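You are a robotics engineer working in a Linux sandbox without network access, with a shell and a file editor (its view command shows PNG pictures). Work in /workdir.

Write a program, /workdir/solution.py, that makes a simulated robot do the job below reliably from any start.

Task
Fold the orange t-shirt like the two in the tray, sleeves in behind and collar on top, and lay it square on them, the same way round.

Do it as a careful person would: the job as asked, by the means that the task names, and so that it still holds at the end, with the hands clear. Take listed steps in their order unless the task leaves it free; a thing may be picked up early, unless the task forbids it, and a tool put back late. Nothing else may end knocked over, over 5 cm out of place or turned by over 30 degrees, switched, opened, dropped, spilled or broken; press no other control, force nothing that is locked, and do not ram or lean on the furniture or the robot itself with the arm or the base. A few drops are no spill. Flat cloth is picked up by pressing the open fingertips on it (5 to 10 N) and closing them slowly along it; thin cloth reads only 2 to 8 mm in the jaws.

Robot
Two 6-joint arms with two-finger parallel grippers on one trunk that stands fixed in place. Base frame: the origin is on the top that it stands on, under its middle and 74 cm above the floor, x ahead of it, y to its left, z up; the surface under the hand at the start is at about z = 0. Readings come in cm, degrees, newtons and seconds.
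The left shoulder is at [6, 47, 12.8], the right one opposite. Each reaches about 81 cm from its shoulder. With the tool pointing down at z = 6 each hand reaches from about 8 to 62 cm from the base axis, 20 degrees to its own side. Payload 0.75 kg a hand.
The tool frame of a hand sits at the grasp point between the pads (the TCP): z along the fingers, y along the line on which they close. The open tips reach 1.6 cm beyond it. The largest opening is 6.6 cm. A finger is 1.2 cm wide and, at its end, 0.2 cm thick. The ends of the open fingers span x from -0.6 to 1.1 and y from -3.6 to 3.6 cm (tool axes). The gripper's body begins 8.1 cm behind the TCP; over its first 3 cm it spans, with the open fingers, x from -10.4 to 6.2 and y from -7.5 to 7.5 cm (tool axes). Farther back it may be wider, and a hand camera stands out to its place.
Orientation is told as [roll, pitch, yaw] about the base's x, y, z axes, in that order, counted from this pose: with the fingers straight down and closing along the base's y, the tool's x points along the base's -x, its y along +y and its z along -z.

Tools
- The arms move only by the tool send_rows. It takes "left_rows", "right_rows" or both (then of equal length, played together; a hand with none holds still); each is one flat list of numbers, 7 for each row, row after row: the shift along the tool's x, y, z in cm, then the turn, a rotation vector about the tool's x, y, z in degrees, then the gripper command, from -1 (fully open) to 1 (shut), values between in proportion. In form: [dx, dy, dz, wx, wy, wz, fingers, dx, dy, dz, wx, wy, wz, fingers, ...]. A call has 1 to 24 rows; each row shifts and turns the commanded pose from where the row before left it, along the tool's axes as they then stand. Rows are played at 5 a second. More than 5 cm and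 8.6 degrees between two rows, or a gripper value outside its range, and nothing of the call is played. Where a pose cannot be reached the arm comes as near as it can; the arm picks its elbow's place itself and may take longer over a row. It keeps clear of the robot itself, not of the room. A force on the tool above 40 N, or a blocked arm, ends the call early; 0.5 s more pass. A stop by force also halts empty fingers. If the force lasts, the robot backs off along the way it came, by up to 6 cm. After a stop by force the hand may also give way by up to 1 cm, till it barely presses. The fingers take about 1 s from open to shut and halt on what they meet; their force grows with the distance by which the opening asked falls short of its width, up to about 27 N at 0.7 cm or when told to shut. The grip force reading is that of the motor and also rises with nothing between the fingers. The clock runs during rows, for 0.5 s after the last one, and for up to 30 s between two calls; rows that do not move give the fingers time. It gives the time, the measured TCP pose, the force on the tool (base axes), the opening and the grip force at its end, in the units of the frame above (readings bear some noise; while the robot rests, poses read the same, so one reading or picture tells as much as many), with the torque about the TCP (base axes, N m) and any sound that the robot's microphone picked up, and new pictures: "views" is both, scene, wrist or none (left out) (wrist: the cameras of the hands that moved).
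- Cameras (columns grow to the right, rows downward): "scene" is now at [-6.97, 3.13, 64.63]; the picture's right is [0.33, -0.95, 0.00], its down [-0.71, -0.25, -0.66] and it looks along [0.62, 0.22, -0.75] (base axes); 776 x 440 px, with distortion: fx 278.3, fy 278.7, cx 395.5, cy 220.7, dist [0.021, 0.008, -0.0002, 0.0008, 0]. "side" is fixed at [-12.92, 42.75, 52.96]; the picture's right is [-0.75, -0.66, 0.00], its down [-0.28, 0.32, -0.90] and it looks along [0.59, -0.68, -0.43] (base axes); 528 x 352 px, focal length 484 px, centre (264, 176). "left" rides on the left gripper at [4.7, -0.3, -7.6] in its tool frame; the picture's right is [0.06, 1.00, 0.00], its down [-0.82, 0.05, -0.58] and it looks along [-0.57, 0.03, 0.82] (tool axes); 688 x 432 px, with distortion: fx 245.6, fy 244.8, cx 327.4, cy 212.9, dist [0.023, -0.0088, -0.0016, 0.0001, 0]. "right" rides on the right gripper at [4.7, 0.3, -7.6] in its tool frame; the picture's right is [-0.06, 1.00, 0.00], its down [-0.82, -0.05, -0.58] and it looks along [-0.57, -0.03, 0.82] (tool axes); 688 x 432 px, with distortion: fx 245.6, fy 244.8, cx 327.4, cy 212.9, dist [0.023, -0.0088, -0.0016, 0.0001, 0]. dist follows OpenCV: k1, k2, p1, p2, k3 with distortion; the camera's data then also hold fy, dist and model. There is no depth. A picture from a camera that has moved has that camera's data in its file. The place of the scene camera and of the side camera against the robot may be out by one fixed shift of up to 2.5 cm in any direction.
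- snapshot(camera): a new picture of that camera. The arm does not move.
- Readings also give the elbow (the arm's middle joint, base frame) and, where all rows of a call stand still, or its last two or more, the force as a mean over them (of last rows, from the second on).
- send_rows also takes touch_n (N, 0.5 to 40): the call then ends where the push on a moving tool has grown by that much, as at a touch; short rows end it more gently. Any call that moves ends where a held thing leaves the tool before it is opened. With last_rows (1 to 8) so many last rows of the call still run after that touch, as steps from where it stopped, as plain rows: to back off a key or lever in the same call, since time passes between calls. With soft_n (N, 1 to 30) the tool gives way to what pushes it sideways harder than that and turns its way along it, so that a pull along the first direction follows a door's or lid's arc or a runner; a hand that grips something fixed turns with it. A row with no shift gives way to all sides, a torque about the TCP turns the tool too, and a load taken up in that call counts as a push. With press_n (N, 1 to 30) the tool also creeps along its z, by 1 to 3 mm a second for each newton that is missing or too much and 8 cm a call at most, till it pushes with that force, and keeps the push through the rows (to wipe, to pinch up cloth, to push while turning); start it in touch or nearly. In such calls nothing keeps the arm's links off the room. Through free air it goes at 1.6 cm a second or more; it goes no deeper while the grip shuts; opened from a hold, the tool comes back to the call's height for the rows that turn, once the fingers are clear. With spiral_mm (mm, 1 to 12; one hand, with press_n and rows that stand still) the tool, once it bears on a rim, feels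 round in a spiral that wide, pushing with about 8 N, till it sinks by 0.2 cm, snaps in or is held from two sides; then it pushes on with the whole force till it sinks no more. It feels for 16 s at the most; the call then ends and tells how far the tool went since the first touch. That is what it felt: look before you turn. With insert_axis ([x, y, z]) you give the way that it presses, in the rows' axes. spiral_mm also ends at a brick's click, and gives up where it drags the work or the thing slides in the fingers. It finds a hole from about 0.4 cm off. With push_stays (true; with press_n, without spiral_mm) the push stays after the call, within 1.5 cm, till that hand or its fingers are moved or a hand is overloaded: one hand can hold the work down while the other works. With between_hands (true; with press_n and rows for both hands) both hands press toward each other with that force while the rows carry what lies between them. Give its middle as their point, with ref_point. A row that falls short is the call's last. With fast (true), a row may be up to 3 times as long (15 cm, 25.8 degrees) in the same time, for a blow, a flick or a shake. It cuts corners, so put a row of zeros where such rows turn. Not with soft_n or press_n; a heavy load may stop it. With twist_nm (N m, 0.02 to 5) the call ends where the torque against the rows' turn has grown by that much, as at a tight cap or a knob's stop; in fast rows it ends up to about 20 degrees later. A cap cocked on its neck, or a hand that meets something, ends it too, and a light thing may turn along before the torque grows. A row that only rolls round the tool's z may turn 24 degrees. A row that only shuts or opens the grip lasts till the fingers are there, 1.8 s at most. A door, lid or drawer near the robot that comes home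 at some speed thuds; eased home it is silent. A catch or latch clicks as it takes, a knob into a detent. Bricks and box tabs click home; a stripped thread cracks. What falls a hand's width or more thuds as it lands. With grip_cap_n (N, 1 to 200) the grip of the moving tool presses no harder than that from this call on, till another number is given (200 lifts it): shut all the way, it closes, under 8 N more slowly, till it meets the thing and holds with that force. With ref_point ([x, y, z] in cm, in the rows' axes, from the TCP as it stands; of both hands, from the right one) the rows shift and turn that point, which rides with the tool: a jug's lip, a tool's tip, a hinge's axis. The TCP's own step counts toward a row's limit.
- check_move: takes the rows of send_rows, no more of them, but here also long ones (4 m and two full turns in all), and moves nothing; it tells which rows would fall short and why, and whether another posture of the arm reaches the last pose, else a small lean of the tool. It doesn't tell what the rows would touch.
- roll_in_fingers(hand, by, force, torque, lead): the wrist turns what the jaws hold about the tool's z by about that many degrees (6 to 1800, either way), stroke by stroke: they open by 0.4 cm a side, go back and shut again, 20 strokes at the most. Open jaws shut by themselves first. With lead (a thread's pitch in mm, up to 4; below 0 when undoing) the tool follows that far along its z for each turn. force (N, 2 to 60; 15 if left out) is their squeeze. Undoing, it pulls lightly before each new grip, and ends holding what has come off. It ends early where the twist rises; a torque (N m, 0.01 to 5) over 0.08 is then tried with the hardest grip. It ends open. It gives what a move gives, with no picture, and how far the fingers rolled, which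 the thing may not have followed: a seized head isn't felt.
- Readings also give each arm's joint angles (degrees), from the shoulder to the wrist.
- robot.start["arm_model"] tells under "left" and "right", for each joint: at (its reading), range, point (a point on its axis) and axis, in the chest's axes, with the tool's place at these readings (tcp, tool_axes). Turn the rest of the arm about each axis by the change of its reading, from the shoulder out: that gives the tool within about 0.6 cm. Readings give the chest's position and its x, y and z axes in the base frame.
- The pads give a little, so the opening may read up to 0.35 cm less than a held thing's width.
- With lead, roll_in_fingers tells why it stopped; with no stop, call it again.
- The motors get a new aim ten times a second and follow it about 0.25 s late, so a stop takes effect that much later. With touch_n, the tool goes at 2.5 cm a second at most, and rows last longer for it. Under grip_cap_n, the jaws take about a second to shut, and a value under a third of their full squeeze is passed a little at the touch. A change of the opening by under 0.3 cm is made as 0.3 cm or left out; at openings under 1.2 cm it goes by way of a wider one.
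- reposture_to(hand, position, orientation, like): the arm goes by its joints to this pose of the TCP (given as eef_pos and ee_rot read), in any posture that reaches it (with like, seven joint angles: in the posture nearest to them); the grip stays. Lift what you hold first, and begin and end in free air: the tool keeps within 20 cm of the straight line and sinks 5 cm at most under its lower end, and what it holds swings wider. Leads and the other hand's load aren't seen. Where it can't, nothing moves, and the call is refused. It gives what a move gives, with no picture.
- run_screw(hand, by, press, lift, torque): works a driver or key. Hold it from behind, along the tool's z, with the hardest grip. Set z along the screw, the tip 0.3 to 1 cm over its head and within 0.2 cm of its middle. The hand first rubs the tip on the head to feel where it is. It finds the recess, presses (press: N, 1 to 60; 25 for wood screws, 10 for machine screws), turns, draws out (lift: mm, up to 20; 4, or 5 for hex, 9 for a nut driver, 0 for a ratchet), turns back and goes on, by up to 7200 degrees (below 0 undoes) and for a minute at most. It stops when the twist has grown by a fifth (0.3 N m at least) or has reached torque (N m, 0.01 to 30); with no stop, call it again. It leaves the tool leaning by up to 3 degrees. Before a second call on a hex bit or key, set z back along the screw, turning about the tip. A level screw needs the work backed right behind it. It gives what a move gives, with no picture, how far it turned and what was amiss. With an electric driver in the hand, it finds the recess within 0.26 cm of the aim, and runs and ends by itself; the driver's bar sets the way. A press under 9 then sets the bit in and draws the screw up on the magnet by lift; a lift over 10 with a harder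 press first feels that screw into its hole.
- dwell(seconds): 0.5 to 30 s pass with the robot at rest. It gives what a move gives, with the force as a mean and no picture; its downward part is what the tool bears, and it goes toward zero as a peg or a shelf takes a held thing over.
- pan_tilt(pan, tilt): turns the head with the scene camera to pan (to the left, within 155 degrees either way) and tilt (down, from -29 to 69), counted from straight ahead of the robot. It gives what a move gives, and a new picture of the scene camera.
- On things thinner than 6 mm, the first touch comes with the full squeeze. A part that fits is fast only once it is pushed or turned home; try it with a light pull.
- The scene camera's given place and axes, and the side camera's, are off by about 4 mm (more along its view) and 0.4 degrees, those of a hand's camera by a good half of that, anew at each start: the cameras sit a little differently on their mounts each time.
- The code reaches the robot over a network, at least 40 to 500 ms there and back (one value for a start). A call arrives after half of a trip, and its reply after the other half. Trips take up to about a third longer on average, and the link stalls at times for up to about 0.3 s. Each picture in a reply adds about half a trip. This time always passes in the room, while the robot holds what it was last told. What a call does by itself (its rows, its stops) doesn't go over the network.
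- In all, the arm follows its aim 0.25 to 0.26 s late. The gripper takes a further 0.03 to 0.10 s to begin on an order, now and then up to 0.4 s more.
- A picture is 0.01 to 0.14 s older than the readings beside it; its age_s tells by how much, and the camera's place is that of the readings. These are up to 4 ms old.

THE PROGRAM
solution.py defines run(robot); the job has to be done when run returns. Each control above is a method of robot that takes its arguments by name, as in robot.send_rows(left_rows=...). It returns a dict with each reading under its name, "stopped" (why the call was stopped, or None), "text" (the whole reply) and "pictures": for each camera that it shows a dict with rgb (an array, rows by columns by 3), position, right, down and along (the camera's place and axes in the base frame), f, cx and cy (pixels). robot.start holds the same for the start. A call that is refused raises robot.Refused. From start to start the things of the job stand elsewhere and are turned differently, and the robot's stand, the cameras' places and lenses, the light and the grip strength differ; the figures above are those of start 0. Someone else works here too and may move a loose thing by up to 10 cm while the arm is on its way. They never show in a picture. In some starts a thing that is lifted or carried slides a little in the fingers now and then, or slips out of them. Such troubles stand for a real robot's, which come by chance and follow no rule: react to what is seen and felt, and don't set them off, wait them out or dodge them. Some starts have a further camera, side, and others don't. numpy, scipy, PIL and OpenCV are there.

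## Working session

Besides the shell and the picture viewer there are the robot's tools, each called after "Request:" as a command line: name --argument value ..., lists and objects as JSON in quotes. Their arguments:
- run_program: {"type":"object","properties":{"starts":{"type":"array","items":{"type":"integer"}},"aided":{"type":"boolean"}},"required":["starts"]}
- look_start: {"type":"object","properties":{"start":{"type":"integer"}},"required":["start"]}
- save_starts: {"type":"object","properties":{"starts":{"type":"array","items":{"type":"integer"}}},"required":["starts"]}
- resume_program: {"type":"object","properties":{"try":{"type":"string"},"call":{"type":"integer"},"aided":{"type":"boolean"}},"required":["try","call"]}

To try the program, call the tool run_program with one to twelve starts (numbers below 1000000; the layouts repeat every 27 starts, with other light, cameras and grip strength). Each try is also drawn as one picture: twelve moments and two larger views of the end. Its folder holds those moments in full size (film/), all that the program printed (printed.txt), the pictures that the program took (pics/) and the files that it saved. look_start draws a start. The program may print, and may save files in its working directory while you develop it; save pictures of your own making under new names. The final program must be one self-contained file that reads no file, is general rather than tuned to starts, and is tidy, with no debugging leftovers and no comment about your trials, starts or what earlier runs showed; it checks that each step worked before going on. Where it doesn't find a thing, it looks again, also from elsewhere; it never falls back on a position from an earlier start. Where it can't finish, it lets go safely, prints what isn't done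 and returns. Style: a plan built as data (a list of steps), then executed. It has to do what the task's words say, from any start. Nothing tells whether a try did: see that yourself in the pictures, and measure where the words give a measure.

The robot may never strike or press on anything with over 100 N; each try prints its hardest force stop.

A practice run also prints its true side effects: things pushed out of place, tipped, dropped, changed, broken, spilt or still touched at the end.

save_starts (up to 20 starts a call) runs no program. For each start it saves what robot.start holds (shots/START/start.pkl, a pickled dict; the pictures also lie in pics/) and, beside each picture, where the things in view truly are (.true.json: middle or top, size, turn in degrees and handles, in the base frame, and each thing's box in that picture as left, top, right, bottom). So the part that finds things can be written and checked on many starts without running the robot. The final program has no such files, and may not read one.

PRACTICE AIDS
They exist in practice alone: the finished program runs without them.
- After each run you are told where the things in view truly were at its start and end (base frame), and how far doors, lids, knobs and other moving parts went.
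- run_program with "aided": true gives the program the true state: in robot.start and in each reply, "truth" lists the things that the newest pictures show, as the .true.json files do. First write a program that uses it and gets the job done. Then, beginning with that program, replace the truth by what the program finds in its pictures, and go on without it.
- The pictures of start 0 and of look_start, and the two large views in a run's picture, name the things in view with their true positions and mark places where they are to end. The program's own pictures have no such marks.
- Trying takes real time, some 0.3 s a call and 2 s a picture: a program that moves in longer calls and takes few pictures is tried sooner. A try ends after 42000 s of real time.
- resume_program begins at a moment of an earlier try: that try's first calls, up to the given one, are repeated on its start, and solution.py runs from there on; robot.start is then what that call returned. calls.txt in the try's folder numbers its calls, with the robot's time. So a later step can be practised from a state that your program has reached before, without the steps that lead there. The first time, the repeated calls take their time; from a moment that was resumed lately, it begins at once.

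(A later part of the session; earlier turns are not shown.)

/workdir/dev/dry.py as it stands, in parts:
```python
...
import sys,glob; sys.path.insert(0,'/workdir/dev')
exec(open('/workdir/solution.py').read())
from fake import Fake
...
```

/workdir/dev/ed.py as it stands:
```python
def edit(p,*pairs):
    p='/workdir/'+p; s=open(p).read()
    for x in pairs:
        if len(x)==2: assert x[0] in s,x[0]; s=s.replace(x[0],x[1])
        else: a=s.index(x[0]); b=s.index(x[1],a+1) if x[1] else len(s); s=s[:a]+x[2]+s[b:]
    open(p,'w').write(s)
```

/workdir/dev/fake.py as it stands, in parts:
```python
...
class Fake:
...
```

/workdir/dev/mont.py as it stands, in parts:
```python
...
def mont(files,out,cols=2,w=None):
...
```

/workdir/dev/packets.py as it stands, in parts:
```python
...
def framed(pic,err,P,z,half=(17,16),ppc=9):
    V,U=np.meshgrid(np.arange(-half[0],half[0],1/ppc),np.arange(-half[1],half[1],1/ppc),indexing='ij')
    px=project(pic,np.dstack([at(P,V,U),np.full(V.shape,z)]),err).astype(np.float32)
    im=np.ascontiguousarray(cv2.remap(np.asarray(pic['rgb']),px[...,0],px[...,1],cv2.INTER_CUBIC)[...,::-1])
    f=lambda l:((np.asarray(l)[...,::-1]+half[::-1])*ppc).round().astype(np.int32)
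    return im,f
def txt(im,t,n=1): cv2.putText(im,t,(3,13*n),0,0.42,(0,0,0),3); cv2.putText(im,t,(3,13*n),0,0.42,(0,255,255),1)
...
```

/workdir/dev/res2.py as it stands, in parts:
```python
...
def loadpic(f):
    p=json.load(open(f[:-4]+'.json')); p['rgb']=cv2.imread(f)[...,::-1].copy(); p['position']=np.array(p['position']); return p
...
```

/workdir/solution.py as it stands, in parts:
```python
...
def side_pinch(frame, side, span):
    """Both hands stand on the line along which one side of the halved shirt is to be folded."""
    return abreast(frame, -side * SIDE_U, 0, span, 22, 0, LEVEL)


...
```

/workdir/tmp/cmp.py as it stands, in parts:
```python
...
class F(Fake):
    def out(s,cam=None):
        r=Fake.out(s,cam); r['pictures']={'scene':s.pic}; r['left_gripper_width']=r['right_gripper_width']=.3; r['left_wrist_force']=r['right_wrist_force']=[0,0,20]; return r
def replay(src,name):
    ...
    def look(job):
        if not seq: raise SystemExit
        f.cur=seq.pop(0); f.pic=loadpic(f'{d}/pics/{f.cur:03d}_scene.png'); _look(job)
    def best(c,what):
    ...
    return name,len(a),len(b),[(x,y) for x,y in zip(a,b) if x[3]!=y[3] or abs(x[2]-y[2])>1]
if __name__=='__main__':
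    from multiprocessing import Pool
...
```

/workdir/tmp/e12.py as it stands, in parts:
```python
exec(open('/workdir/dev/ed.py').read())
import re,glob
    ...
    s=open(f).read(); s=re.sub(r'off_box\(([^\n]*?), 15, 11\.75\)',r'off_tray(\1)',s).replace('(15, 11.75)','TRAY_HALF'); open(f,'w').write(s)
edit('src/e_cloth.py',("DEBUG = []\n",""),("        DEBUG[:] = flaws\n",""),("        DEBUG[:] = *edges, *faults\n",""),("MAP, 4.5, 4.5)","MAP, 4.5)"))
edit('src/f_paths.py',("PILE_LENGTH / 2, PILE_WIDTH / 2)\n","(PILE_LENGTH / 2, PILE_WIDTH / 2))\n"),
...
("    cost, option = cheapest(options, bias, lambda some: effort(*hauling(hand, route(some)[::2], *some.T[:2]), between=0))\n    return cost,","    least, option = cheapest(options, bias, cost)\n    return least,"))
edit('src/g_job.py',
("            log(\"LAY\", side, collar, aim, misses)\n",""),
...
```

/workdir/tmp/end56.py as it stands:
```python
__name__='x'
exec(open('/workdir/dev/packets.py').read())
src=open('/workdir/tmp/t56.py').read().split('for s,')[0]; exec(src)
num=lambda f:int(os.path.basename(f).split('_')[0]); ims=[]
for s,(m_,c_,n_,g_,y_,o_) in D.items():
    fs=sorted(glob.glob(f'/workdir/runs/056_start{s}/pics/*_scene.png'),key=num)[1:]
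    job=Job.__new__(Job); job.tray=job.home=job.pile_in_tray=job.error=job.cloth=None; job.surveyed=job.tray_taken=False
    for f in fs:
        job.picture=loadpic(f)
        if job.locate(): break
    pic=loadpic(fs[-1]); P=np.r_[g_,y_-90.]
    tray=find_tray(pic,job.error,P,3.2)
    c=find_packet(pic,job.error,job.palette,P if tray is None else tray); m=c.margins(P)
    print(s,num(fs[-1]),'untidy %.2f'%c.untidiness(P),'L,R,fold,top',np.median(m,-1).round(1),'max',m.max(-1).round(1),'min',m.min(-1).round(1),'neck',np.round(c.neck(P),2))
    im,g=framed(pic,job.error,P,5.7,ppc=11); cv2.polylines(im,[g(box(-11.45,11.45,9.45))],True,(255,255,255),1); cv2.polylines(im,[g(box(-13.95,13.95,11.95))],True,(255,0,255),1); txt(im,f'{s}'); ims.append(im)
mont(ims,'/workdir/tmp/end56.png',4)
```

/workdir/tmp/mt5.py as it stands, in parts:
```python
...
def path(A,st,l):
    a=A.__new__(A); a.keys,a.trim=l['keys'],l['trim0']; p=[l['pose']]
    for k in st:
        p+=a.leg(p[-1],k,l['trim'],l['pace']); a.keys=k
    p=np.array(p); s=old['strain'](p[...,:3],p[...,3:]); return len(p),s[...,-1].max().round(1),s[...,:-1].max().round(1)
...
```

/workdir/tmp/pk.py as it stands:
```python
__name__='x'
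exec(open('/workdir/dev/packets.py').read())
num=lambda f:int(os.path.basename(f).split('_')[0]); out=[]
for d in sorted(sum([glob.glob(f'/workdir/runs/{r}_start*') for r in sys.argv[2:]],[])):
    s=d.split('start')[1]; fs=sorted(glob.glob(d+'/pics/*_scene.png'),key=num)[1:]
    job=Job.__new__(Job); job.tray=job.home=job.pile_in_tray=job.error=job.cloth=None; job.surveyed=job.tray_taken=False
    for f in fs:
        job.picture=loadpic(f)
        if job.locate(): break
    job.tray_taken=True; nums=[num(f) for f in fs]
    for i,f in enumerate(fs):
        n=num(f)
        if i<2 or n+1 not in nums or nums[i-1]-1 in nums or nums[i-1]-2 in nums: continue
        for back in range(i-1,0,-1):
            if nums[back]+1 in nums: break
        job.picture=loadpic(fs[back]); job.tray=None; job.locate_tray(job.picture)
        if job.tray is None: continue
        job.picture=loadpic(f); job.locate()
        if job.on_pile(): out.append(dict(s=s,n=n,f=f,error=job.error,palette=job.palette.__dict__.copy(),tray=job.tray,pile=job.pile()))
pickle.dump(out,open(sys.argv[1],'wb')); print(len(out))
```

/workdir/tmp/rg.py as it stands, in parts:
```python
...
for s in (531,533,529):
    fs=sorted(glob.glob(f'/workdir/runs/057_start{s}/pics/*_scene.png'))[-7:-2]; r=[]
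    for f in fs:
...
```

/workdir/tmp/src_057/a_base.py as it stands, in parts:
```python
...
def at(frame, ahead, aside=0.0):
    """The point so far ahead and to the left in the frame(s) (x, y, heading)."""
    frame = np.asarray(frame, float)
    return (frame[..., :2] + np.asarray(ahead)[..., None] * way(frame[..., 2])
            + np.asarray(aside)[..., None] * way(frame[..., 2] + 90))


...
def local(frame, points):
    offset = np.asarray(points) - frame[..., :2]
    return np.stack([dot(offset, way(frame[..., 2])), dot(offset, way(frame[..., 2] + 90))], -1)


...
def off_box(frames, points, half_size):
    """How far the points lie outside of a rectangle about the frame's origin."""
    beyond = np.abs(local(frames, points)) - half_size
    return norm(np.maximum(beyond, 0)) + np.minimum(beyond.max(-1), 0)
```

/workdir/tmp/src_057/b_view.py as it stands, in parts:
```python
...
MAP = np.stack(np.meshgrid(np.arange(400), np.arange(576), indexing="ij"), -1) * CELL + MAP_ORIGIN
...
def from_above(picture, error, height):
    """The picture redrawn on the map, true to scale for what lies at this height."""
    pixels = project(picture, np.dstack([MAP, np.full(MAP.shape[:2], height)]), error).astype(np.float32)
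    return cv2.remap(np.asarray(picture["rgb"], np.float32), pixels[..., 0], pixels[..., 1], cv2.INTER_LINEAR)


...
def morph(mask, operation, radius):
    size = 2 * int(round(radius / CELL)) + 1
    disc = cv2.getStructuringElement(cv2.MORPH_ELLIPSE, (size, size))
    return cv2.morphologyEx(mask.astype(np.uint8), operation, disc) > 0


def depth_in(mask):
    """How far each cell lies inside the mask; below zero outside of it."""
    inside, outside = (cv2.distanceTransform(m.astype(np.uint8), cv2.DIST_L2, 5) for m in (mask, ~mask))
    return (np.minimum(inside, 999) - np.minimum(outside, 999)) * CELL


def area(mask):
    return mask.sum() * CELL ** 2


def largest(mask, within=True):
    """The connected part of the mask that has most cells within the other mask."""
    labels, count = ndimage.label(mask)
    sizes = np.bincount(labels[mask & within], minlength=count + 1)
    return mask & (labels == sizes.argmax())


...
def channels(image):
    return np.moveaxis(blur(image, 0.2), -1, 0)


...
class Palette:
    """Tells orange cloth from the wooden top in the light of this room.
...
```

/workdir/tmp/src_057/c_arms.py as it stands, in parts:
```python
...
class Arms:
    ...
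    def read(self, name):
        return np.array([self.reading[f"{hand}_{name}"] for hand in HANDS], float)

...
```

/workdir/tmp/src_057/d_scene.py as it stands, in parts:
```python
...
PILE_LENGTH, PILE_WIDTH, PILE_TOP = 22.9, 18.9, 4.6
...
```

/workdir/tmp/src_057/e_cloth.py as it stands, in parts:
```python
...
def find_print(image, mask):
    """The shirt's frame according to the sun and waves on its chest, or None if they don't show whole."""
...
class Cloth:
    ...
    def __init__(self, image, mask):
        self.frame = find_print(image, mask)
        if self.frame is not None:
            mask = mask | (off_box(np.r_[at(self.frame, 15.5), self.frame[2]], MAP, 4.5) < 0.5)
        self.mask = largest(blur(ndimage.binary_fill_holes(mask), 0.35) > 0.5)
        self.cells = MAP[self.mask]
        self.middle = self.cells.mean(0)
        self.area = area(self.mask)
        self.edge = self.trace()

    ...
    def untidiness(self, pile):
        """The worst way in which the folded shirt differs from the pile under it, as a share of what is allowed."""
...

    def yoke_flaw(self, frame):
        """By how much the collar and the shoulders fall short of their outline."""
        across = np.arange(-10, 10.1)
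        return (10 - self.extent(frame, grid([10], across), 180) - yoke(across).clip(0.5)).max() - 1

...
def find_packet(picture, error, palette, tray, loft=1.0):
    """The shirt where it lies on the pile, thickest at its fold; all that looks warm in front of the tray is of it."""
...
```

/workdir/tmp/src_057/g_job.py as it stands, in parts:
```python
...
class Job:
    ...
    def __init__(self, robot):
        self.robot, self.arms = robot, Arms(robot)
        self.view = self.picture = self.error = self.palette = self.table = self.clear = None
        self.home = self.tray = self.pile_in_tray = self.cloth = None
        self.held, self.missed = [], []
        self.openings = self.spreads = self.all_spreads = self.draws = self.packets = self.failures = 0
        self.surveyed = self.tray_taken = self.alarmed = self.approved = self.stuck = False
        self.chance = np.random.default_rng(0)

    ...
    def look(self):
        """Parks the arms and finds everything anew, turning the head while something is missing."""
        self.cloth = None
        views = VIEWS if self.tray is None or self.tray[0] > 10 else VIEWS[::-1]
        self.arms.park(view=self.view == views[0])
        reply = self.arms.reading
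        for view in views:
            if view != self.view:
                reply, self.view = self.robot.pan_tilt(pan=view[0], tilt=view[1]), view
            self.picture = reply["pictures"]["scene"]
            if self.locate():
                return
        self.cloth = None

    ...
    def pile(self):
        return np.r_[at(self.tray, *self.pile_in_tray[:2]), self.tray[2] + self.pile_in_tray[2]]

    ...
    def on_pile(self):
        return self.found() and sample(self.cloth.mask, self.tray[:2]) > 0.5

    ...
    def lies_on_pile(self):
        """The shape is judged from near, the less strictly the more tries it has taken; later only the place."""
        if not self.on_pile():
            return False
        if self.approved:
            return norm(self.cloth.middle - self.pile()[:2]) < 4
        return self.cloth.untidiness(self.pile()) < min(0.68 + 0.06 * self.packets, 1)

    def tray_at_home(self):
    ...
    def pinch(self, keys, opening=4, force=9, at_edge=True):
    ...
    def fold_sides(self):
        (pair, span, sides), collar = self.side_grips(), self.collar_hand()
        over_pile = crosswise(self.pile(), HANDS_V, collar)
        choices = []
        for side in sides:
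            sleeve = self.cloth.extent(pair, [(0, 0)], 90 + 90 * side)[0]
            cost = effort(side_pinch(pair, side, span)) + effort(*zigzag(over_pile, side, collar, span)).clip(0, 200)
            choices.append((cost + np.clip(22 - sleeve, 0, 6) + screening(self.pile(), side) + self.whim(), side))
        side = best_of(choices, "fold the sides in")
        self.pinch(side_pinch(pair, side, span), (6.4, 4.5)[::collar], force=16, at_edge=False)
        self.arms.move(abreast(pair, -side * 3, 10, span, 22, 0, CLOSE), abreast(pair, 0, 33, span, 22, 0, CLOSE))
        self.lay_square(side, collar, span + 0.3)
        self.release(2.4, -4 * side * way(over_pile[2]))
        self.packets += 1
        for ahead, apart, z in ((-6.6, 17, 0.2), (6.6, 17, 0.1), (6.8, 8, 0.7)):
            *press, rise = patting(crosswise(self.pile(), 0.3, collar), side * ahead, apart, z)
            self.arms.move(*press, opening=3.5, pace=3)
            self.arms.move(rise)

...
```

```bash
cd /workdir && cat > tmp/wv.py <<'E'
__name__='x'
exec(open('/workdir/dev/packets.py').read())
L=pickle.load(open('/workdir/tmp/pk1.pkl','rb'))+pickle.load(open('/workdir/tmp/pk2.pkl','rb')); out=[]
def waves(image,mask,pile):
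    red,_,blue=channels(image)
    pale=blue/(red+1)
    strokes=ndimage.white_tophat(pale,7)*(depth_in(mask)>0.5)*(off_box(np.r_[at(pile,7),pile[2]],MAP,(4.5,7.5))<0)
    w=largest(morph(morph(strokes>0.4*np.sort(strokes,None)[-60],cv2.MORPH_CLOSE,0.75),cv2.MORPH_OPEN,0.5))
    return w
for o in L:
    pal=Palette.__new__(Palette); vars(pal).update(o['palette']); P=o['pile']; pic=loadpic(o['f'])
    c=find_packet(pic,o['error'],pal,o['tray'])
    image=from_above(pic,o['error'],PILE_TOP+(1+0.07*local(o['tray'],MAP)[...,0].clip(-11,11)))
    w=waves(image,c.mask,P); a=area(w)
    im,gg=framed(pic,o['error'],P,5.9,half=(14.5,12),ppc=5.5)
    txt(im,f"{o['s']} u{c.untidiness(P):.2f} w{a:.0f}"+(' X' if c.frame is None else ''))
    out.append((a,im,c.untidiness(P)))
out.sort(key=lambda x:x[0]); print([(round(x[0]),round(float(x[2]),2)) for x in out]); mont([x[1] for x in out if x[2]<1.05],'/workdir/tmp/m.png',12)
E
python3 tmp/wv.py
```

```text
[(8, 1.0), (21, 0.68), (22, 2.38), (23, 4.31), (24, 0.58), (24, 1.07), (24, 0.82), (25, 0.66), (25, 0.7), (26, 0.47), (26, 0.39), (27, 0.94), (27, 0.92), (27, 0.46), (27, 0.74), (28, 0.7), (28, 0.84), (28, 1.02), (28, 0.38), (28, 0.59), (28, 0.65), (28, 0.85), (28, 0.47), (29, 0.54), (29, 0.63), (29, 0.85), (29, 0.57), (29, 0.5), (29, 0.8), (29, 1.43), (29, 1.12), (29, 0.57), (29, 0.8), (29, 0.51), (29, 0.5), (30, 0.49), (30, 0.57), (30, 0.67), (30, 0.65), (30, 0.74), (30, 1.4), (30, 1.32), (30, 0.45), (30, 0.45), (31, 0.84), (31, 0.82), (31, 0.44), (31, 0.58), (31, 0.72), (31, 0.68), (31, 0.66), (31, 0.8), (31, 0.45), (31, 0.54), (31, 0.48), (32, 0.44), (32, 0.4), (32, 0.83), (32, 2.1), (32, 0.89), (32, 0.95), (32, 0.57), (32, 1.1), (32, 0.34), (32, 0.74), (32, 0.72), (32, 1.35), (33, 0.51), (33, 0.63), (33, 0.49), (33, 1.02), (33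, 0.62), (33, 0.68), (33, 0.58), (33, 0.91), (34, 1.79), (34, 4.19), (34, 0.33), (34, 0.46), (35, 0.87), (35, 0.45), (35, 0.55), (35, 0.66), (36, 0.57), (36, 1.7), (36, 1.02), (37, 0.36), (37, 0.57), (38, 0.55)]
```

View /workdir/tmp/m.png

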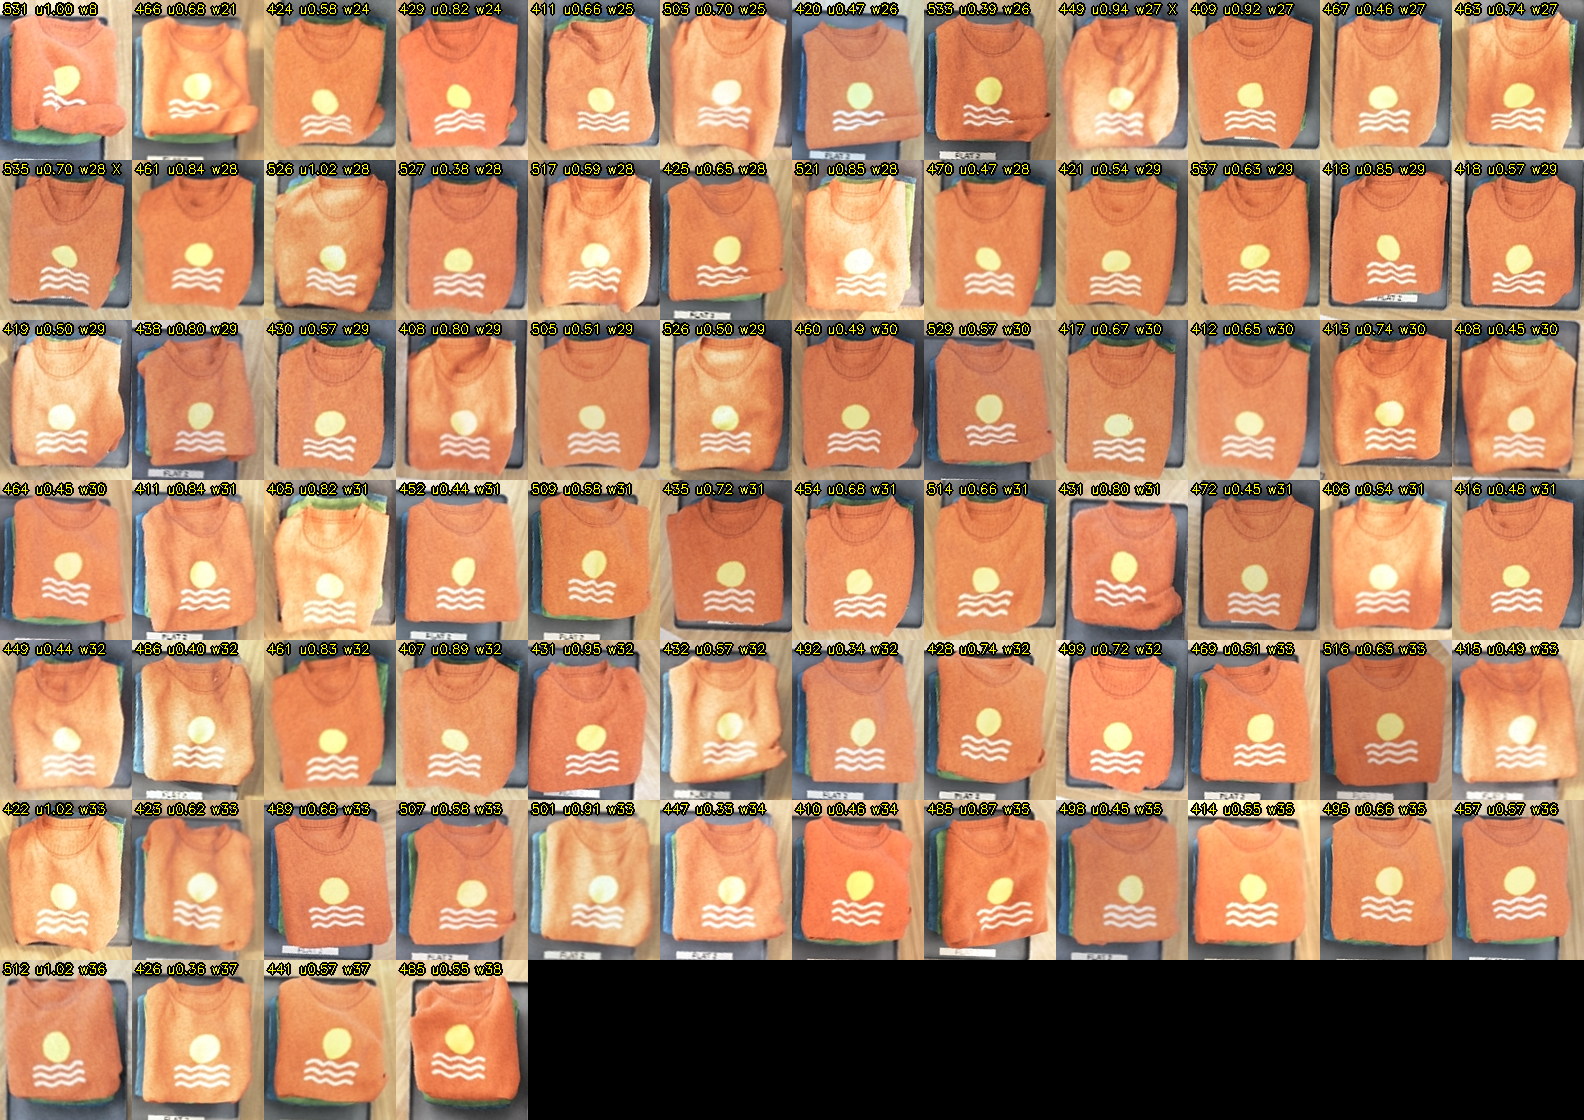

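```bash
cd /workdir && python3 - <<'E'
exec(open('/workdir/dev/ed.py').read())
edit('src/e_cloth.py',
("""        self.frame = find_print(image, mask)
        if self.frame is not None:
            mask""","""        self.image, self.frame = image, find_print(image, mask)
        if self.frame is not None:
            mask"""),
("""    def yoke_flaw(""","""    def waves(self, pile):
        \"\"\"How large a patch the printed waves make on the pile; a fold that has rolled up hides some of them.\"\"\"
        red, _, blue = channels(self.image)
        lower_part = (depth_in(self.mask) > 0.5) & (off_box(np.r_[at(pile, 7), pile[2]], MAP, (4.5, 7.5)) < 0)
        strokes = ndimage.white_tophat(blue / (red + 1), 7) * lower_part
        patch = morph(strokes > 0.4 * np.sort(strokes, None)[-60], cv2.MORPH_CLOSE, 0.75)
        return area(largest(morph(patch, cv2.MORPH_OPEN, 0.5)))

    def yoke_flaw("""))
edit('src/g_job.py',
("self.alarmed = self.approved = self.stuck = False","self.alarmed = self.approved = self.rejected = self.stuck = False"),
('''        """The shape is judged from near, the less strictly the more tries it has taken; later only the place."""
''','''        """The shape is judged the less strictly the more tries it has taken; once it is approved, only the place.

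        A slight flaw may be due to the view, but a shirt that has once shown a plain one has to be folded anew.
        """
'''),
("""        return self.cloth.untidiness(self.pile()) < min(0.68 + 0.06 * self.packets, 1)
""","""        untidiness = self.cloth.untidiness(self.pile())
        self.rejected |= untidiness > 1.1 or self.cloth.waves(self.pile()) < 25.5 - 3 * self.packets
        return not self.rejected and untidiness < min(0.68 + 0.06 * self.packets, 1)
"""),
("""        self.pinch(side_pinch(pair, side, span), (6.4, 4.5)[::collar], force=16, at_edge=False)
""","""        self.rejected = False
        self.pinch(side_pinch(pair, side, span), (6.4, 4.5)[::collar], force=16, at_edge=False)
"""))
E
awk 'length>120{print FILENAME": "FNR}' src/*.py; cat src/[a-y]_*.py > solution.py; python3 -m py_compile solution.py; cat > tmp/rp.py <<'E'
import sys,glob,os; sys.path.insert(0,'/workdir/dev')
import numpy as np
from fake import Fake
from cam import loadpic
class F(Fake):
    def out(s,cam=None):
        r=Fake.out(s,cam); r['pictures']={'scene':s.pic}; r['left_gripper_width']=r['right_gripper_width']=.3; r['left_wrist_force']=r['right_wrist_force']=[0,0,20]; return r
def replay(a):
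    src,name=a; G={}; exec(open(src).read(),G)
    d='/workdir/runs/'+name; ns=sorted(int(os.path.basename(x)[:3]) for x in glob.glob(d+'/pics/*_scene.png'))[1:]
    seq=[n for n in ns if n+1 in ns and n-1 not in ns]+ns[-1:]
    f=F(int(name.split('start')[1])%27,lambda s:None); f.cur=0; rec=[]
    _look,_att=G['Job'].look,G['attempt']
    def look(job):
        if not seq: raise SystemExit
        f.cur=seq.pop(0); f.pic=loadpic(f'{d}/pics/{f.cur:03d}_scene.png'); _look(job)
        if job.on_pile() and hasattr(job.cloth,'waves'): rec.append('(u%.2f w%.0f)'%(job.cloth.untidiness(job.pile()),job.cloth.waves(job.pile())))
    def att(job,act,n): rec.append(act.__name__); return _att(job,act,n)
    G['Job'].look,G['attempt'],G['print']=look,att,lambda *a:rec.append('['+a[0][:22]+']')
    try: G['run'](f)
    except SystemExit: pass
    return os.path.basename(src),name,*rec[-6:]
if __name__=='__main__':
    from multiprocessing import Pool
    for r in Pool().imap(replay,[('/workdir/tmp/solution_057.py','057_start531')]+[('/workdir/solution.py',n) for n in sys.argv[1:]]): print(*r,flush=True)
E
OMP_NUM_THREADS=1 timeout 200 python3 tmp/rp.py 057_start531 054_start466 057_start521 056_start501 057_start533 057_start527 057_start535; for d in runs/057_*; do echo $d $(stat -c %y $d/printed.txt | cut -c12-19) $(stat -c %y $d/pics/002_scene.png | cut -c12-19); done
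```

```text
solution_057.py 057_start531 spread fold_half draw_tray fold_sides make_room [The shirt lies folded ]
solution.py 057_start531 draw_tray fold_sides (u1.00 w8) make_room (u0.72 w23) open_out
solution.py 054_start466 fold_half draw_tray fold_sides (u0.68 w21) open_out search
solution.py 057_start521 (u0.85 w28) make_room (u0.68 w27) return_tray (u0.75 w27) [The shirt lies folded ]
solution.py 056_start501 (u0.91 w33) make_room (u0.68 w23) return_tray (u0.48 w21) [The shirt lies folded ]
solution.py 057_start533 draw_tray fold_sides (u0.39 w26) return_tray (u0.58 w27) [The shirt lies folded ]
solution.py 057_start527 draw_tray fold_sides (u0.38 w28) return_tray (u0.57 w27) [The shirt lies folded ]
solution.py 057_start535 draw_tray fold_sides (u0.70 w28) return_tray (u0.76 w32) [The shirt lies folded ]
runs/057_start512 14:58:51 00:00:00
runs/057_start514 12:55:15 00:00:00
runs/057_start516 12:58:55 00:00:00
runs/057_start517 12:44:44 00:00:00
runs/057_start521 13:04:47 00:00:00
runs/057_start526 14:14:28 00:00:00
runs/057_start527 12:43:49 00:00:00
runs/057_start529 13:01:18 00:00:00
runs/057_start531 12:51:01 00:00:00
runs/057_start533 12:46:51 00:00:00
runs/057_start535 12:49:33 00:00:00
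runs/057_start537 12:50:44 00:00:00
```

Request:
run_program --starts '[558,547,560,556,543,542,545,550,551,565]' --aided false

```text
start 558: the program ran to its end; ended at 769 s after 312 calls; force stops 0; side effects: none; picture: runs/058_start558/film.png
truly, at the start (base frame, cm): orange t-shirt middle [38.4, 5.5, 3.4], its own corners (two of the hem, then the upper outer ends) [[41.4, 9.5, 0.1], [39.6, 3.2, 0.1], [38.8, -3.9, 0.1], [36.7, 13.3, 0.1]], the middle of its top edge [38.8, 2.2, 6.2], 18% lying open; folded green t-shirt middle [46.4, 38.9, 3.5], turned 73.0 degrees; folded blue t-shirt middle [45.4, 39.2, 1.4], turned 71.0 degrees; ironing tray middle [46.9, 38.2, 0.7], turned 72.0 degrees
truly, at the end (base frame, cm): orange t-shirt middle [47.3, 39.8, 5.7], its own corners (two of the hem, then the upper outer ends) [[39.1, 41.1, 5.5], [40.6, 42.0, 5.8], [44.5, 37.1, 5.8], [45.7, 44.0, 4.8]], the middle of its top edge [36.2, 44.6, 4.8], 29% lying open; folded green t-shirt middle [46.2, 39.9, 3.5], turned 68.0 degrees; folded blue t-shirt middle [45.2, 39.9, 1.4], turned 65.0 degrees; ironing tray middle [46.5, 39.3, 0.7], turned 66.0 degrees
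Setback while trying to open the shirt out until its hem shows: a hand has no hold on the shirt
Setback while trying to spread the shirt, front up: stopped in row 4 (right hand): the held thing left the tool; the commanded pose is now the measured one
The shirt lies folded on the pile, and the tray is in its place.

start 547: the program ran to its end; ended at 1018 s after 408 calls; force stops 0; side effects: none; picture: runs/058_start547/film.png
truly, at the start (base frame, cm): orange t-shirt middle [31.3, 2.3, 3.4], its own corners (two of the hem, then the upper outer ends) [[33.1, 7.0, 0.1], [33.0, 0.4, 0.1], [34.3, -6.6, 0.1], [27.5, 9.3, 0.1]], the middle of its top edge [32.6, -0.8, 6.2], 18% lying open; folded green t-shirt middle [36.1, 44.7, 3.5], turned 100.0 degrees; folded blue t-shirt middle [35.0, 43.5, 1.4], turned 97.0 degrees; ironing tray middle [36.8, 44.3, 0.7], turned 98.0 degrees
truly, at the end (base frame, cm): orange t-shirt middle [36.6, 42.6, 5.8], its own corners (two of the hem, then the upper outer ends) [[27.5, 35.1, 4.7], [28.9, 40.4, 4.7], [36.9, 42.7, 4.7], [35.5, 43.6, 6.5]], the middle of its top edge [26.0, 39.9, 5.1], 28% lying open; folded green t-shirt middle [35.8, 42.3, 3.5], turned 104.0 degrees; folded blue t-shirt middle [34.8, 41.1, 1.4], turned 102.0 degrees; ironing tray middle [36.4, 42.0, 0.7], turned 103.0 degrees
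Setback while trying to spread the shirt, front up: stopped in row 20 (left hand): the held thing left the tool; the commanded pose is now the measured one
Setback while trying to spread the shirt, front up: a hand has no hold on the shirt
Setback while trying to open the shirt out until its hem shows: a hand has no hold on the shirt
The shirt lies folded on the pile, and the tray is in its place.

start 560: the program ran to its end; ended at 472 s after 183 calls; force stops 0; side effects: none; picture: runs/058_start560/film.png
truly, at the start (base frame, cm): orange t-shirt middle [26.4, -1.1, 3.4], its own corners (two of the hem, then the upper outer ends) [[26.6, 3.9, 0.1], [28.7, -2.4, 0.1], [32.0, -8.6, 0.1], [20.6, 4.3, 0.1]], the middle of its top edge [28.6, -3.6, 6.2], 18% lying open; folded green t-shirt middle [35.1, 37.6, 3.5], turned 80.0 degrees; folded blue t-shirt middle [34.2, 38.0, 1.4], turned 78.0 degrees; ironing tray middle [35.7, 37.0, 0.7], turned 79.0 degrees
truly, at the end (base frame, cm): orange t-shirt middle [36.5, 37.5, 5.6], its own corners (two of the hem, then the upper outer ends) [[27.9, 38.5, 4.7], [28.0, 43.0, 4.7], [33.6, 35.0, 4.7], [34.4, 40.5, 5.5]], the middle of its top edge [25.0, 38.6, 4.7], 30% lying open; folded green t-shirt middle [35.2, 37.9, 3.5], turned 79.0 degrees; folded blue t-shirt middle [34.2, 38.4, 1.4], turned 77.0 degrees; ironing tray middle [35.5, 37.4, 0.7], turned 78.0 degrees
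The shirt lies folded on the pile, and the tray is in its place.

start 556: the program ran to its end; ended at 190 s after 73 calls; force stops 0; side effects: none; picture: runs/058_start556/film.png
truly, at the start (base frame, cm): orange t-shirt middle [29.7, 3.9, 3.4], its own corners (two of the hem, then the upper outer ends) [[32.6, 8.0, 0.1], [30.9, 1.6, 0.1], [30.4, -5.5, 0.1], [27.7, 11.6, 0.1]], the middle of its top edge [30.2, 0.6, 6.2], 18% lying open; folded green t-shirt middle [35.5, 38.5, 3.5], turned 95.0 degrees; folded blue t-shirt middle [34.5, 38.0, 1.4], turned 92.0 degrees; ironing tray middle [36.2, 38.0, 0.7], turned 93.0 degrees
truly, at the end (base frame, cm): orange t-shirt middle [38.2, 39.3, 5.7], its own corners (two of the hem, then the upper outer ends) [[29.2, 39.5, 4.8], [30.1, 41.7, 4.7], [37.9, 35.9, 4.7], [35.6, 42.7, 5.6]], the middle of its top edge [27.1, 38.1, 4.8], 27% lying open; folded green t-shirt middle [36.4, 39.1, 3.5], turned 91.0 degrees; folded blue t-shirt middle [35.4, 38.9, 1.4], turned 89.0 degrees; ironing tray middle [37.0, 38.7, 0.7], turned 90.0 degrees
The shirt lies folded on the pile, and the tray is in its place.

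start 543: the program ran to its end; ended at 658 s after 272 calls; force stops 0; side effects: none; picture: runs/058_start543/film.png
truly, at the start (base frame, cm): orange t-shirt middle [7.7, -22.7, 3.4], its own corners (two of the hem, then the upper outer ends) [[11.5, -19.4, 0.1], [8.3, -25.2, 0.1], [6.1, -32.0, 0.1], [7.5, -14.8, 0.1]], the middle of its top edge [7.4, -26.0, 6.2], 18% lying open
truly, at the end (base frame, cm): orange t-shirt middle [28.3, 6.8, 5.6], its own corners (two of the hem, then the upper outer ends) [[22.3, 12.9, 4.7], [28.2, 15.7, 5.3], [24.9, 6.4, 6.0], [28.8, 12.1, 4.7]], the middle of its top edge [21.7, 15.9, 4.7], 29% lying open; folded green t-shirt middle [27.1, 8.2, 3.5], turned 33.0 degrees; folded blue t-shirt middle [26.2, 8.6, 1.4], turned 30.0 degrees
Setback while trying to spread the shirt, front up: a hand has no hold on the shirt
The shirt lies folded on the pile, and the tray is in its place.

start 542: the program ran to its end; ended at 213 s after 78 calls; force stops 0; side effects: none; picture: runs/058_start542/film.png
truly, at the start (base frame, cm): orange t-shirt middle [35.4, -10.6, 3.4], its own corners (two of the hem, then the upper outer ends) [[38.4, -6.6, 0.1], [36.5, -13.0, 0.1], [35.9, -20.0, 0.1], [33.5, -2.9, 0.1]], the middle of its top edge [35.8, -13.9, 6.2], 18% lying open; folded green t-shirt middle [35.9, 30.4, 3.5], turned 90.0 degrees; folded blue t-shirt middle [34.9, 30.5, 1.4], turned 88.0 degrees; ironing tray middle [36.6, 29.9, 0.7], turned 89.0 degrees
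truly, at the end (base frame, cm): orange t-shirt middle [37.0, 28.2, 5.7], its own corners (two of the hem, then the upper outer ends) [[27.2, 24.4, 5.6], [29.5, 29.1, 4.7], [35.8, 26.2, 4.7], [35.1, 29.5, 6.2]], the middle of its top edge [25.9, 26.6, 4.8], 30% lying open; folded green t-shirt middle [35.9, 28.3, 3.5], turned 96.0 degrees; folded blue t-shirt middle [34.9, 27.9, 1.4], turned 94.0 degrees; ironing tray middle [36.4, 27.9, 0.7], turned 95.0 degrees
The shirt lies folded on the pile, and the tray is in its place.

start 545: the program ran to its end; ended at 220 s after 80 calls; force stops 0; side effects: none; picture: runs/058_start545/film.png
truly, at the start (base frame, cm): orange t-shirt middle [38.2, 10.7, 3.4], its own corners (two of the hem, then the upper outer ends) [[40.7, 15.0, 0.1], [39.6, 8.5, 0.1], [39.7, 1.3, 0.1], [35.5, 18.1, 0.1]], the middle of its top edge [38.9, 7.4, 6.2], 18% lying open; folded green t-shirt middle [39.9, 44.2, 3.5], turned 90.0 degrees; folded blue t-shirt middle [38.9, 44.3, 1.4], turned 87.0 degrees; ironing tray middle [40.6, 43.8, 0.7], turned 89.0 degrees
truly, at the end (base frame, cm): orange t-shirt middle [41.0, 44.3, 5.7], its own corners (two of the hem, then the upper outer ends) [[30.8, 43.5, 4.8], [33.5, 45.9, 4.8], [41.2, 39.8, 4.7], [37.7, 45.5, 6.5]], the middle of its top edge [29.8, 45.3, 5.0], 29% lying open; folded green t-shirt middle [40.1, 44.3, 3.5], turned 88.0 degrees; folded blue t-shirt middle [39.1, 44.6, 1.4], turned 85.0 degrees; ironing tray middle [40.7, 43.8, 0.7], turned 86.0 degrees
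The shirt lies folded on the pile, and the tray is in its place.

start 550: the program ran to its end; ended at 178 s after 67 calls; force stops 0; side effects: none; picture: runs/058_start550/film.png
truly, at the start (base frame, cm): orange t-shirt middle [28.3, -14.4, 3.4], its own corners (two of the hem, then the upper outer ends) [[31.8, -10.8, 0.1], [29.1, -16.9, 0.1], [27.5, -23.8, 0.1], [27.5, -6.5, 0.1]], the middle of its top edge [28.2, -17.7, 6.2], 18% lying open; folded green t-shirt middle [31.0, 26.5, 3.5], turned 76.0 degrees; folded blue t-shirt middle [30.0, 26.4, 1.4], turned 73.0 degrees; ironing tray middle [31.5, 25.8, 0.7], turned 75.0 degrees
truly, at the end (base frame, cm): orange t-shirt middle [33.1, 26.7, 5.7], its own corners (two of the hem, then the upper outer ends) [[24.1, 27.2, 4.7], [24.7, 29.3, 4.7], [29.2, 24.9, 4.7], [35.4, 30.9, 6.3]], the middle of its top edge [22.1, 28.5, 5.2], 28% lying open; folded green t-shirt middle [31.8, 26.8, 3.5], turned 72.0 degrees; folded blue t-shirt middle [30.8, 26.6, 1.4], turned 70.0 degrees; ironing tray middle [32.2, 26.2, 0.7], turned 71.0 degrees
The shirt lies folded on the pile, and the tray is in its place.

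start 551: the program ran to its end; ended at 557 s after 234 calls; force stops 0; side effects: none; picture: runs/058_start551/film.png
truly, at the start (base frame, cm): orange t-shirt middle [36.3, 11.9, 3.4], its own corners (two of the hem, then the upper outer ends) [[39.7, 15.7, 0.1], [37.3, 9.5, 0.1], [36.1, 2.5, 0.1], [35.1, 19.8, 0.1]], the middle of its top edge [36.5, 8.6, 6.2], 18% lying open; folded green t-shirt middle [34.4, 44.5, 3.5], turned 102.0 degrees; folded blue t-shirt middle [33.3, 43.6, 1.4], turned 99.0 degrees; ironing tray middle [35.2, 44.2, 0.7], turned 101.0 degrees
truly, at the end (base frame, cm): orange t-shirt middle [35.8, 44.2, 5.7], its own corners (two of the hem, then the upper outer ends) [[27.5, 35.6, 4.7], [29.5, 42.1, 4.7], [36.2, 42.1, 4.7], [31.6, 44.8, 5.8]], the middle of its top edge [25.0, 42.0, 4.8], 29% lying open; folded green t-shirt middle [35.5, 44.3, 3.5], turned 107.0 degrees; folded blue t-shirt middle [34.5, 43.0, 1.4], turned 104.0 degrees; ironing tray middle [36.1, 44.0, 0.7], turned 106.0 degrees
The shirt lies folded on the pile, and the tray is in its place.

start 565: the program ran to its end; ended at 653 s after 234 calls; force stops 0; side effects: none; picture: runs/058_start565/film.png
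truly, at the start (base frame, cm): orange t-shirt middle [33.0, 1.2, 3.4], its own corners (two of the hem, then the upper outer ends) [[36.1, 5.2, 0.1], [34.0, -1.2, 0.1], [33.1, -8.2, 0.1], [31.4, 9.0, 0.1]], the middle of its top edge [33.2, -2.1, 6.2], 18% lying open; folded green t-shirt middle [33.1, 45.3, 3.5], turned 91.0 degrees; folded blue t-shirt middle [32.1, 45.0, 1.4], turned 88.0 degrees; ironing tray middle [33.8, 44.8, 0.7], turned 90.0 degrees
truly, at the end (base frame, cm): orange t-shirt middle [35.5, 44.3, 5.8], its own corners (two of the hem, then the upper outer ends) [[27.4, 42.8, 4.8], [26.4, 45.6, 4.7], [34.3, 40.5, 4.7], [34.3, 47.5, 5.7]], the middle of its top edge [23.9, 43.6, 4.7], 28% lying open; folded green t-shirt middle [33.9, 44.0, 3.5], turned 94.0 degrees; folded blue t-shirt middle [32.8, 43.5, 1.4], turned 92.0 degrees; ironing tray middle [34.4, 43.6, 0.7], turned 93.0 degrees
Setback while trying to open the shirt out until its hem shows: a hand has no hold on the shirt
The shirt lies folded on the pile, and the tray is in its place.
```

```bash
cd /workdir && cmp solution.py runs/058_start558/solution.py && cat > tmp/t58.py <<'E'
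import numpy as np
D={558:([47.3,39.8],[[39.1,41.1],[40.6,42.0],[44.5,37.1],[45.7,44.0]],[36.2,44.6],[46.2,39.9],68,29),
547:([36.6,42.6],[[27.5,35.1],[28.9,40.4],[36.9,42.7],[35.5,43.6]],[26.0,39.9],[35.8,42.3],104,28),
560:([36.5,37.5],[[27.9,38.5],[28.0,43.0],[33.6,35.0],[34.4,40.5]],[25.0,38.6],[35.2,37.9],79,30),
556:([38.2,39.3],[[29.2,39.5],[30.1,41.7],[37.9,35.9],[35.6,42.7]],[27.1,38.1],[36.4,39.1],91,27),
543:([28.3,6.8],[[22.3,12.9],[28.2,15.7],[24.9,6.4],[28.8,12.1]],[21.7,15.9],[27.1,8.2],33,29),
542:([37.0,28.2],[[27.2,24.4],[29.5,29.1],[35.8,26.2],[35.1,29.5]],[25.9,26.6],[35.9,28.3],96,30),
545:([41.0,44.3],[[30.8,43.5],[33.5,45.9],[41.2,39.8],[37.7,45.5]],[29.8,45.3],[40.1,44.3],88,29),
550:([33.1,26.7],[[24.1,27.2],[24.7,29.3],[29.2,24.9],[35.4,30.9]],[22.1,28.5],[31.8,26.8],72,28),
551:([35.8,44.2],[[27.5,35.6],[29.5,42.1],[36.2,42.1],[31.6,44.8]],[25.0,42.0],[35.5,44.3],107,29),
565:([35.5,44.3],[[27.4,42.8],[26.4,45.6],[34.3,40.5],[34.3,47.5]],[23.9,43.6],[33.9,44.0],94,28)}
for s,(m,c,n,g,y,o) in D.items():
    a=np.radians(y-90); R=np.array([[np.cos(a),np.sin(a)],[-np.sin(a),np.cos(a)]]); L=lambda p:((np.array(p)-g)@R.T).round(1)
    print(s,'middle',L(m),'neck',L(n),'corners',L(c).tolist(),o)
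E
python3 tmp/t58.py; sed 's/t56/t58/; s/056_/058_/; s/end56/end58/' tmp/end56.py > tmp/end58.py; export OMP_NUM_THREADS=1; (timeout 40 python3 tmp/end58.py & timeout 40 python3 tmp/pk.py tmp/pk3.pkl 058; wait); sed -e "s#^L=.*#L=pickle.load(open('/workdir/tmp/pk3.pkl','rb')); out=[]#" -e "s#^out.sort.*#mont([x[1] for x in out],'/workdir/tmp/m.png',6)#" -e "s/ppc=5.5/ppc=9/" tmp/wv.py > tmp/wv3.py; timeout 20 python3 tmp/wv3.py
```

```text
558 middle [1.1 0.3] neck [-11.    0.6] corners [[-7.0, -1.5], [-6.0, -0.2], [-0.5, -3.2], [-2.0, 3.6]] 29
547 middle [0.8 0.1] neck [-10.1   0. ] corners [[-9.8, -5.0], [-7.2, -0.2], [1.2, 0.1], [0.0, 1.3]] 28
560 middle [ 1.4 -0.1] neck [-10.1  -1.3] corners [[-7.3, -0.8], [-8.0, 3.6], [-1.0, -3.2], [-1.3, 2.4]] 30
556 middle [1.8 0.2] neck [-9.3 -0.8] corners [[-7.2, 0.5], [-6.3, 2.7], [1.4, -3.2], [-0.7, 3.6]] 27
543 middle [1.8 0.2] neck [-9.4 -0.3] corners [[-6.6, -1.5], [-5.7, 5.0], [0.3, -2.8], [-2.3, 3.5]] 29
542 middle [ 1.1 -0.2] neck [-10.1  -0.6] corners [[-9.1, -3.0], [-6.3, 1.5], [-0.3, -2.1], [-0.7, 1.3]] 30
545 middle [0.9 0. ] neck [-10.3   0.6] corners [[-9.3, -1.1], [-6.7, 1.4], [1.3, -4.5], [-2.4, 1.1]] 29
550 middle [1.3 0.3] neck [-9.8 -1.4] corners [[-7.4, -2.0], [-7.5, 0.2], [-1.9, -2.6], [2.2, 5.0]] 28
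551 middle [ 0.3 -0.2] neck [-10.7   0.9] corners [[-10.2, -6.0], [-6.4, -0.3], [0.0, -2.3], [-3.6, 1.6]] 29
565 middle [1.6 0.2] neck [-10.    0.3] corners [[-6.6, -0.7], [-7.4, 2.1], [0.2, -3.5], [0.6, 3.5]] 28
558 333 untidy 0.65 L,R,fold,top [ 1.1 -0.5  0.4  0.9] max [ 1.5 -0.1  0.7  1.6] min [ 0.7 -1.1 -0.4 -0.5] neck [1.   0.32]
547 430 untidy 0.80 L,R,fold,top [-0.1 -0.4 -1.3 -0.2] max [-0.  -0.1  0.6  0.3] min [-0.3 -0.6 -1.8 -1. ] neck [0.   0.27]
560 205 untidy 0.74 L,R,fold,top [ 0.7  0.2 -0.   0.1] max [0.9 0.6 0.4 0.7] min [ 0.6  0.1 -0.4 -1.6] neck [-1.5   0.29]
556 86 untidy 0.53 L,R,fold,top [ 0.5 -0.4  0.9 -0.9] max [ 0.6 -0.3  1.  -0.5] min [ 0.1 -0.6 -0.  -2.2] neck [-0.75  0.22]
543 299 untidy 0.44 L,R,fold,top [ 0.5  0.2  0.7 -0.6] max [0.7 1.  1.1 0.1] min [ 0.4 -0.5 -0.  -1.2] neck [-0.5   0.19]
542 91 untidy 0.65 L,R,fold,top [0.6 0.9 0.5 0.2] max [1.  1.  1.5 0.6] min [-0.   0.5 -0.5 -0.5] neck [-0.5   0.27]
545 95 untidy 0.57 L,R,fold,top [ 0.7 -0.  -0.9 -0.2] max [0.9 0.4 1.  0.4] min [ 0.5 -0.3 -1.3 -1. ] neck [1.25 0.37]
550 82 untidy 0.60 L,R,fold,top [ 0.2 -0.6 -0.1 -0.2] max [0.6 0.4 0.2 0.6] min [-0.4 -1.1 -0.4 -1.2] neck [-1.    0.42]
551 254 untidy 0.72 L,R,fold,top [ 0.5  1.  -1.1  0.8] max [0.7 1.5 0.9 1.4] min [ 0.4 -0.1 -1.6 -0.5] neck [0.25 0.29]
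565 257 untidy 0.61 L,R,fold,top [ 0.7 -1.1  0.9 -0.1] max [ 1.  -0.4  1.4  0.3] min [ 0.2 -1.6  0.5 -2. ] neck [0.5  0.36]
17
```

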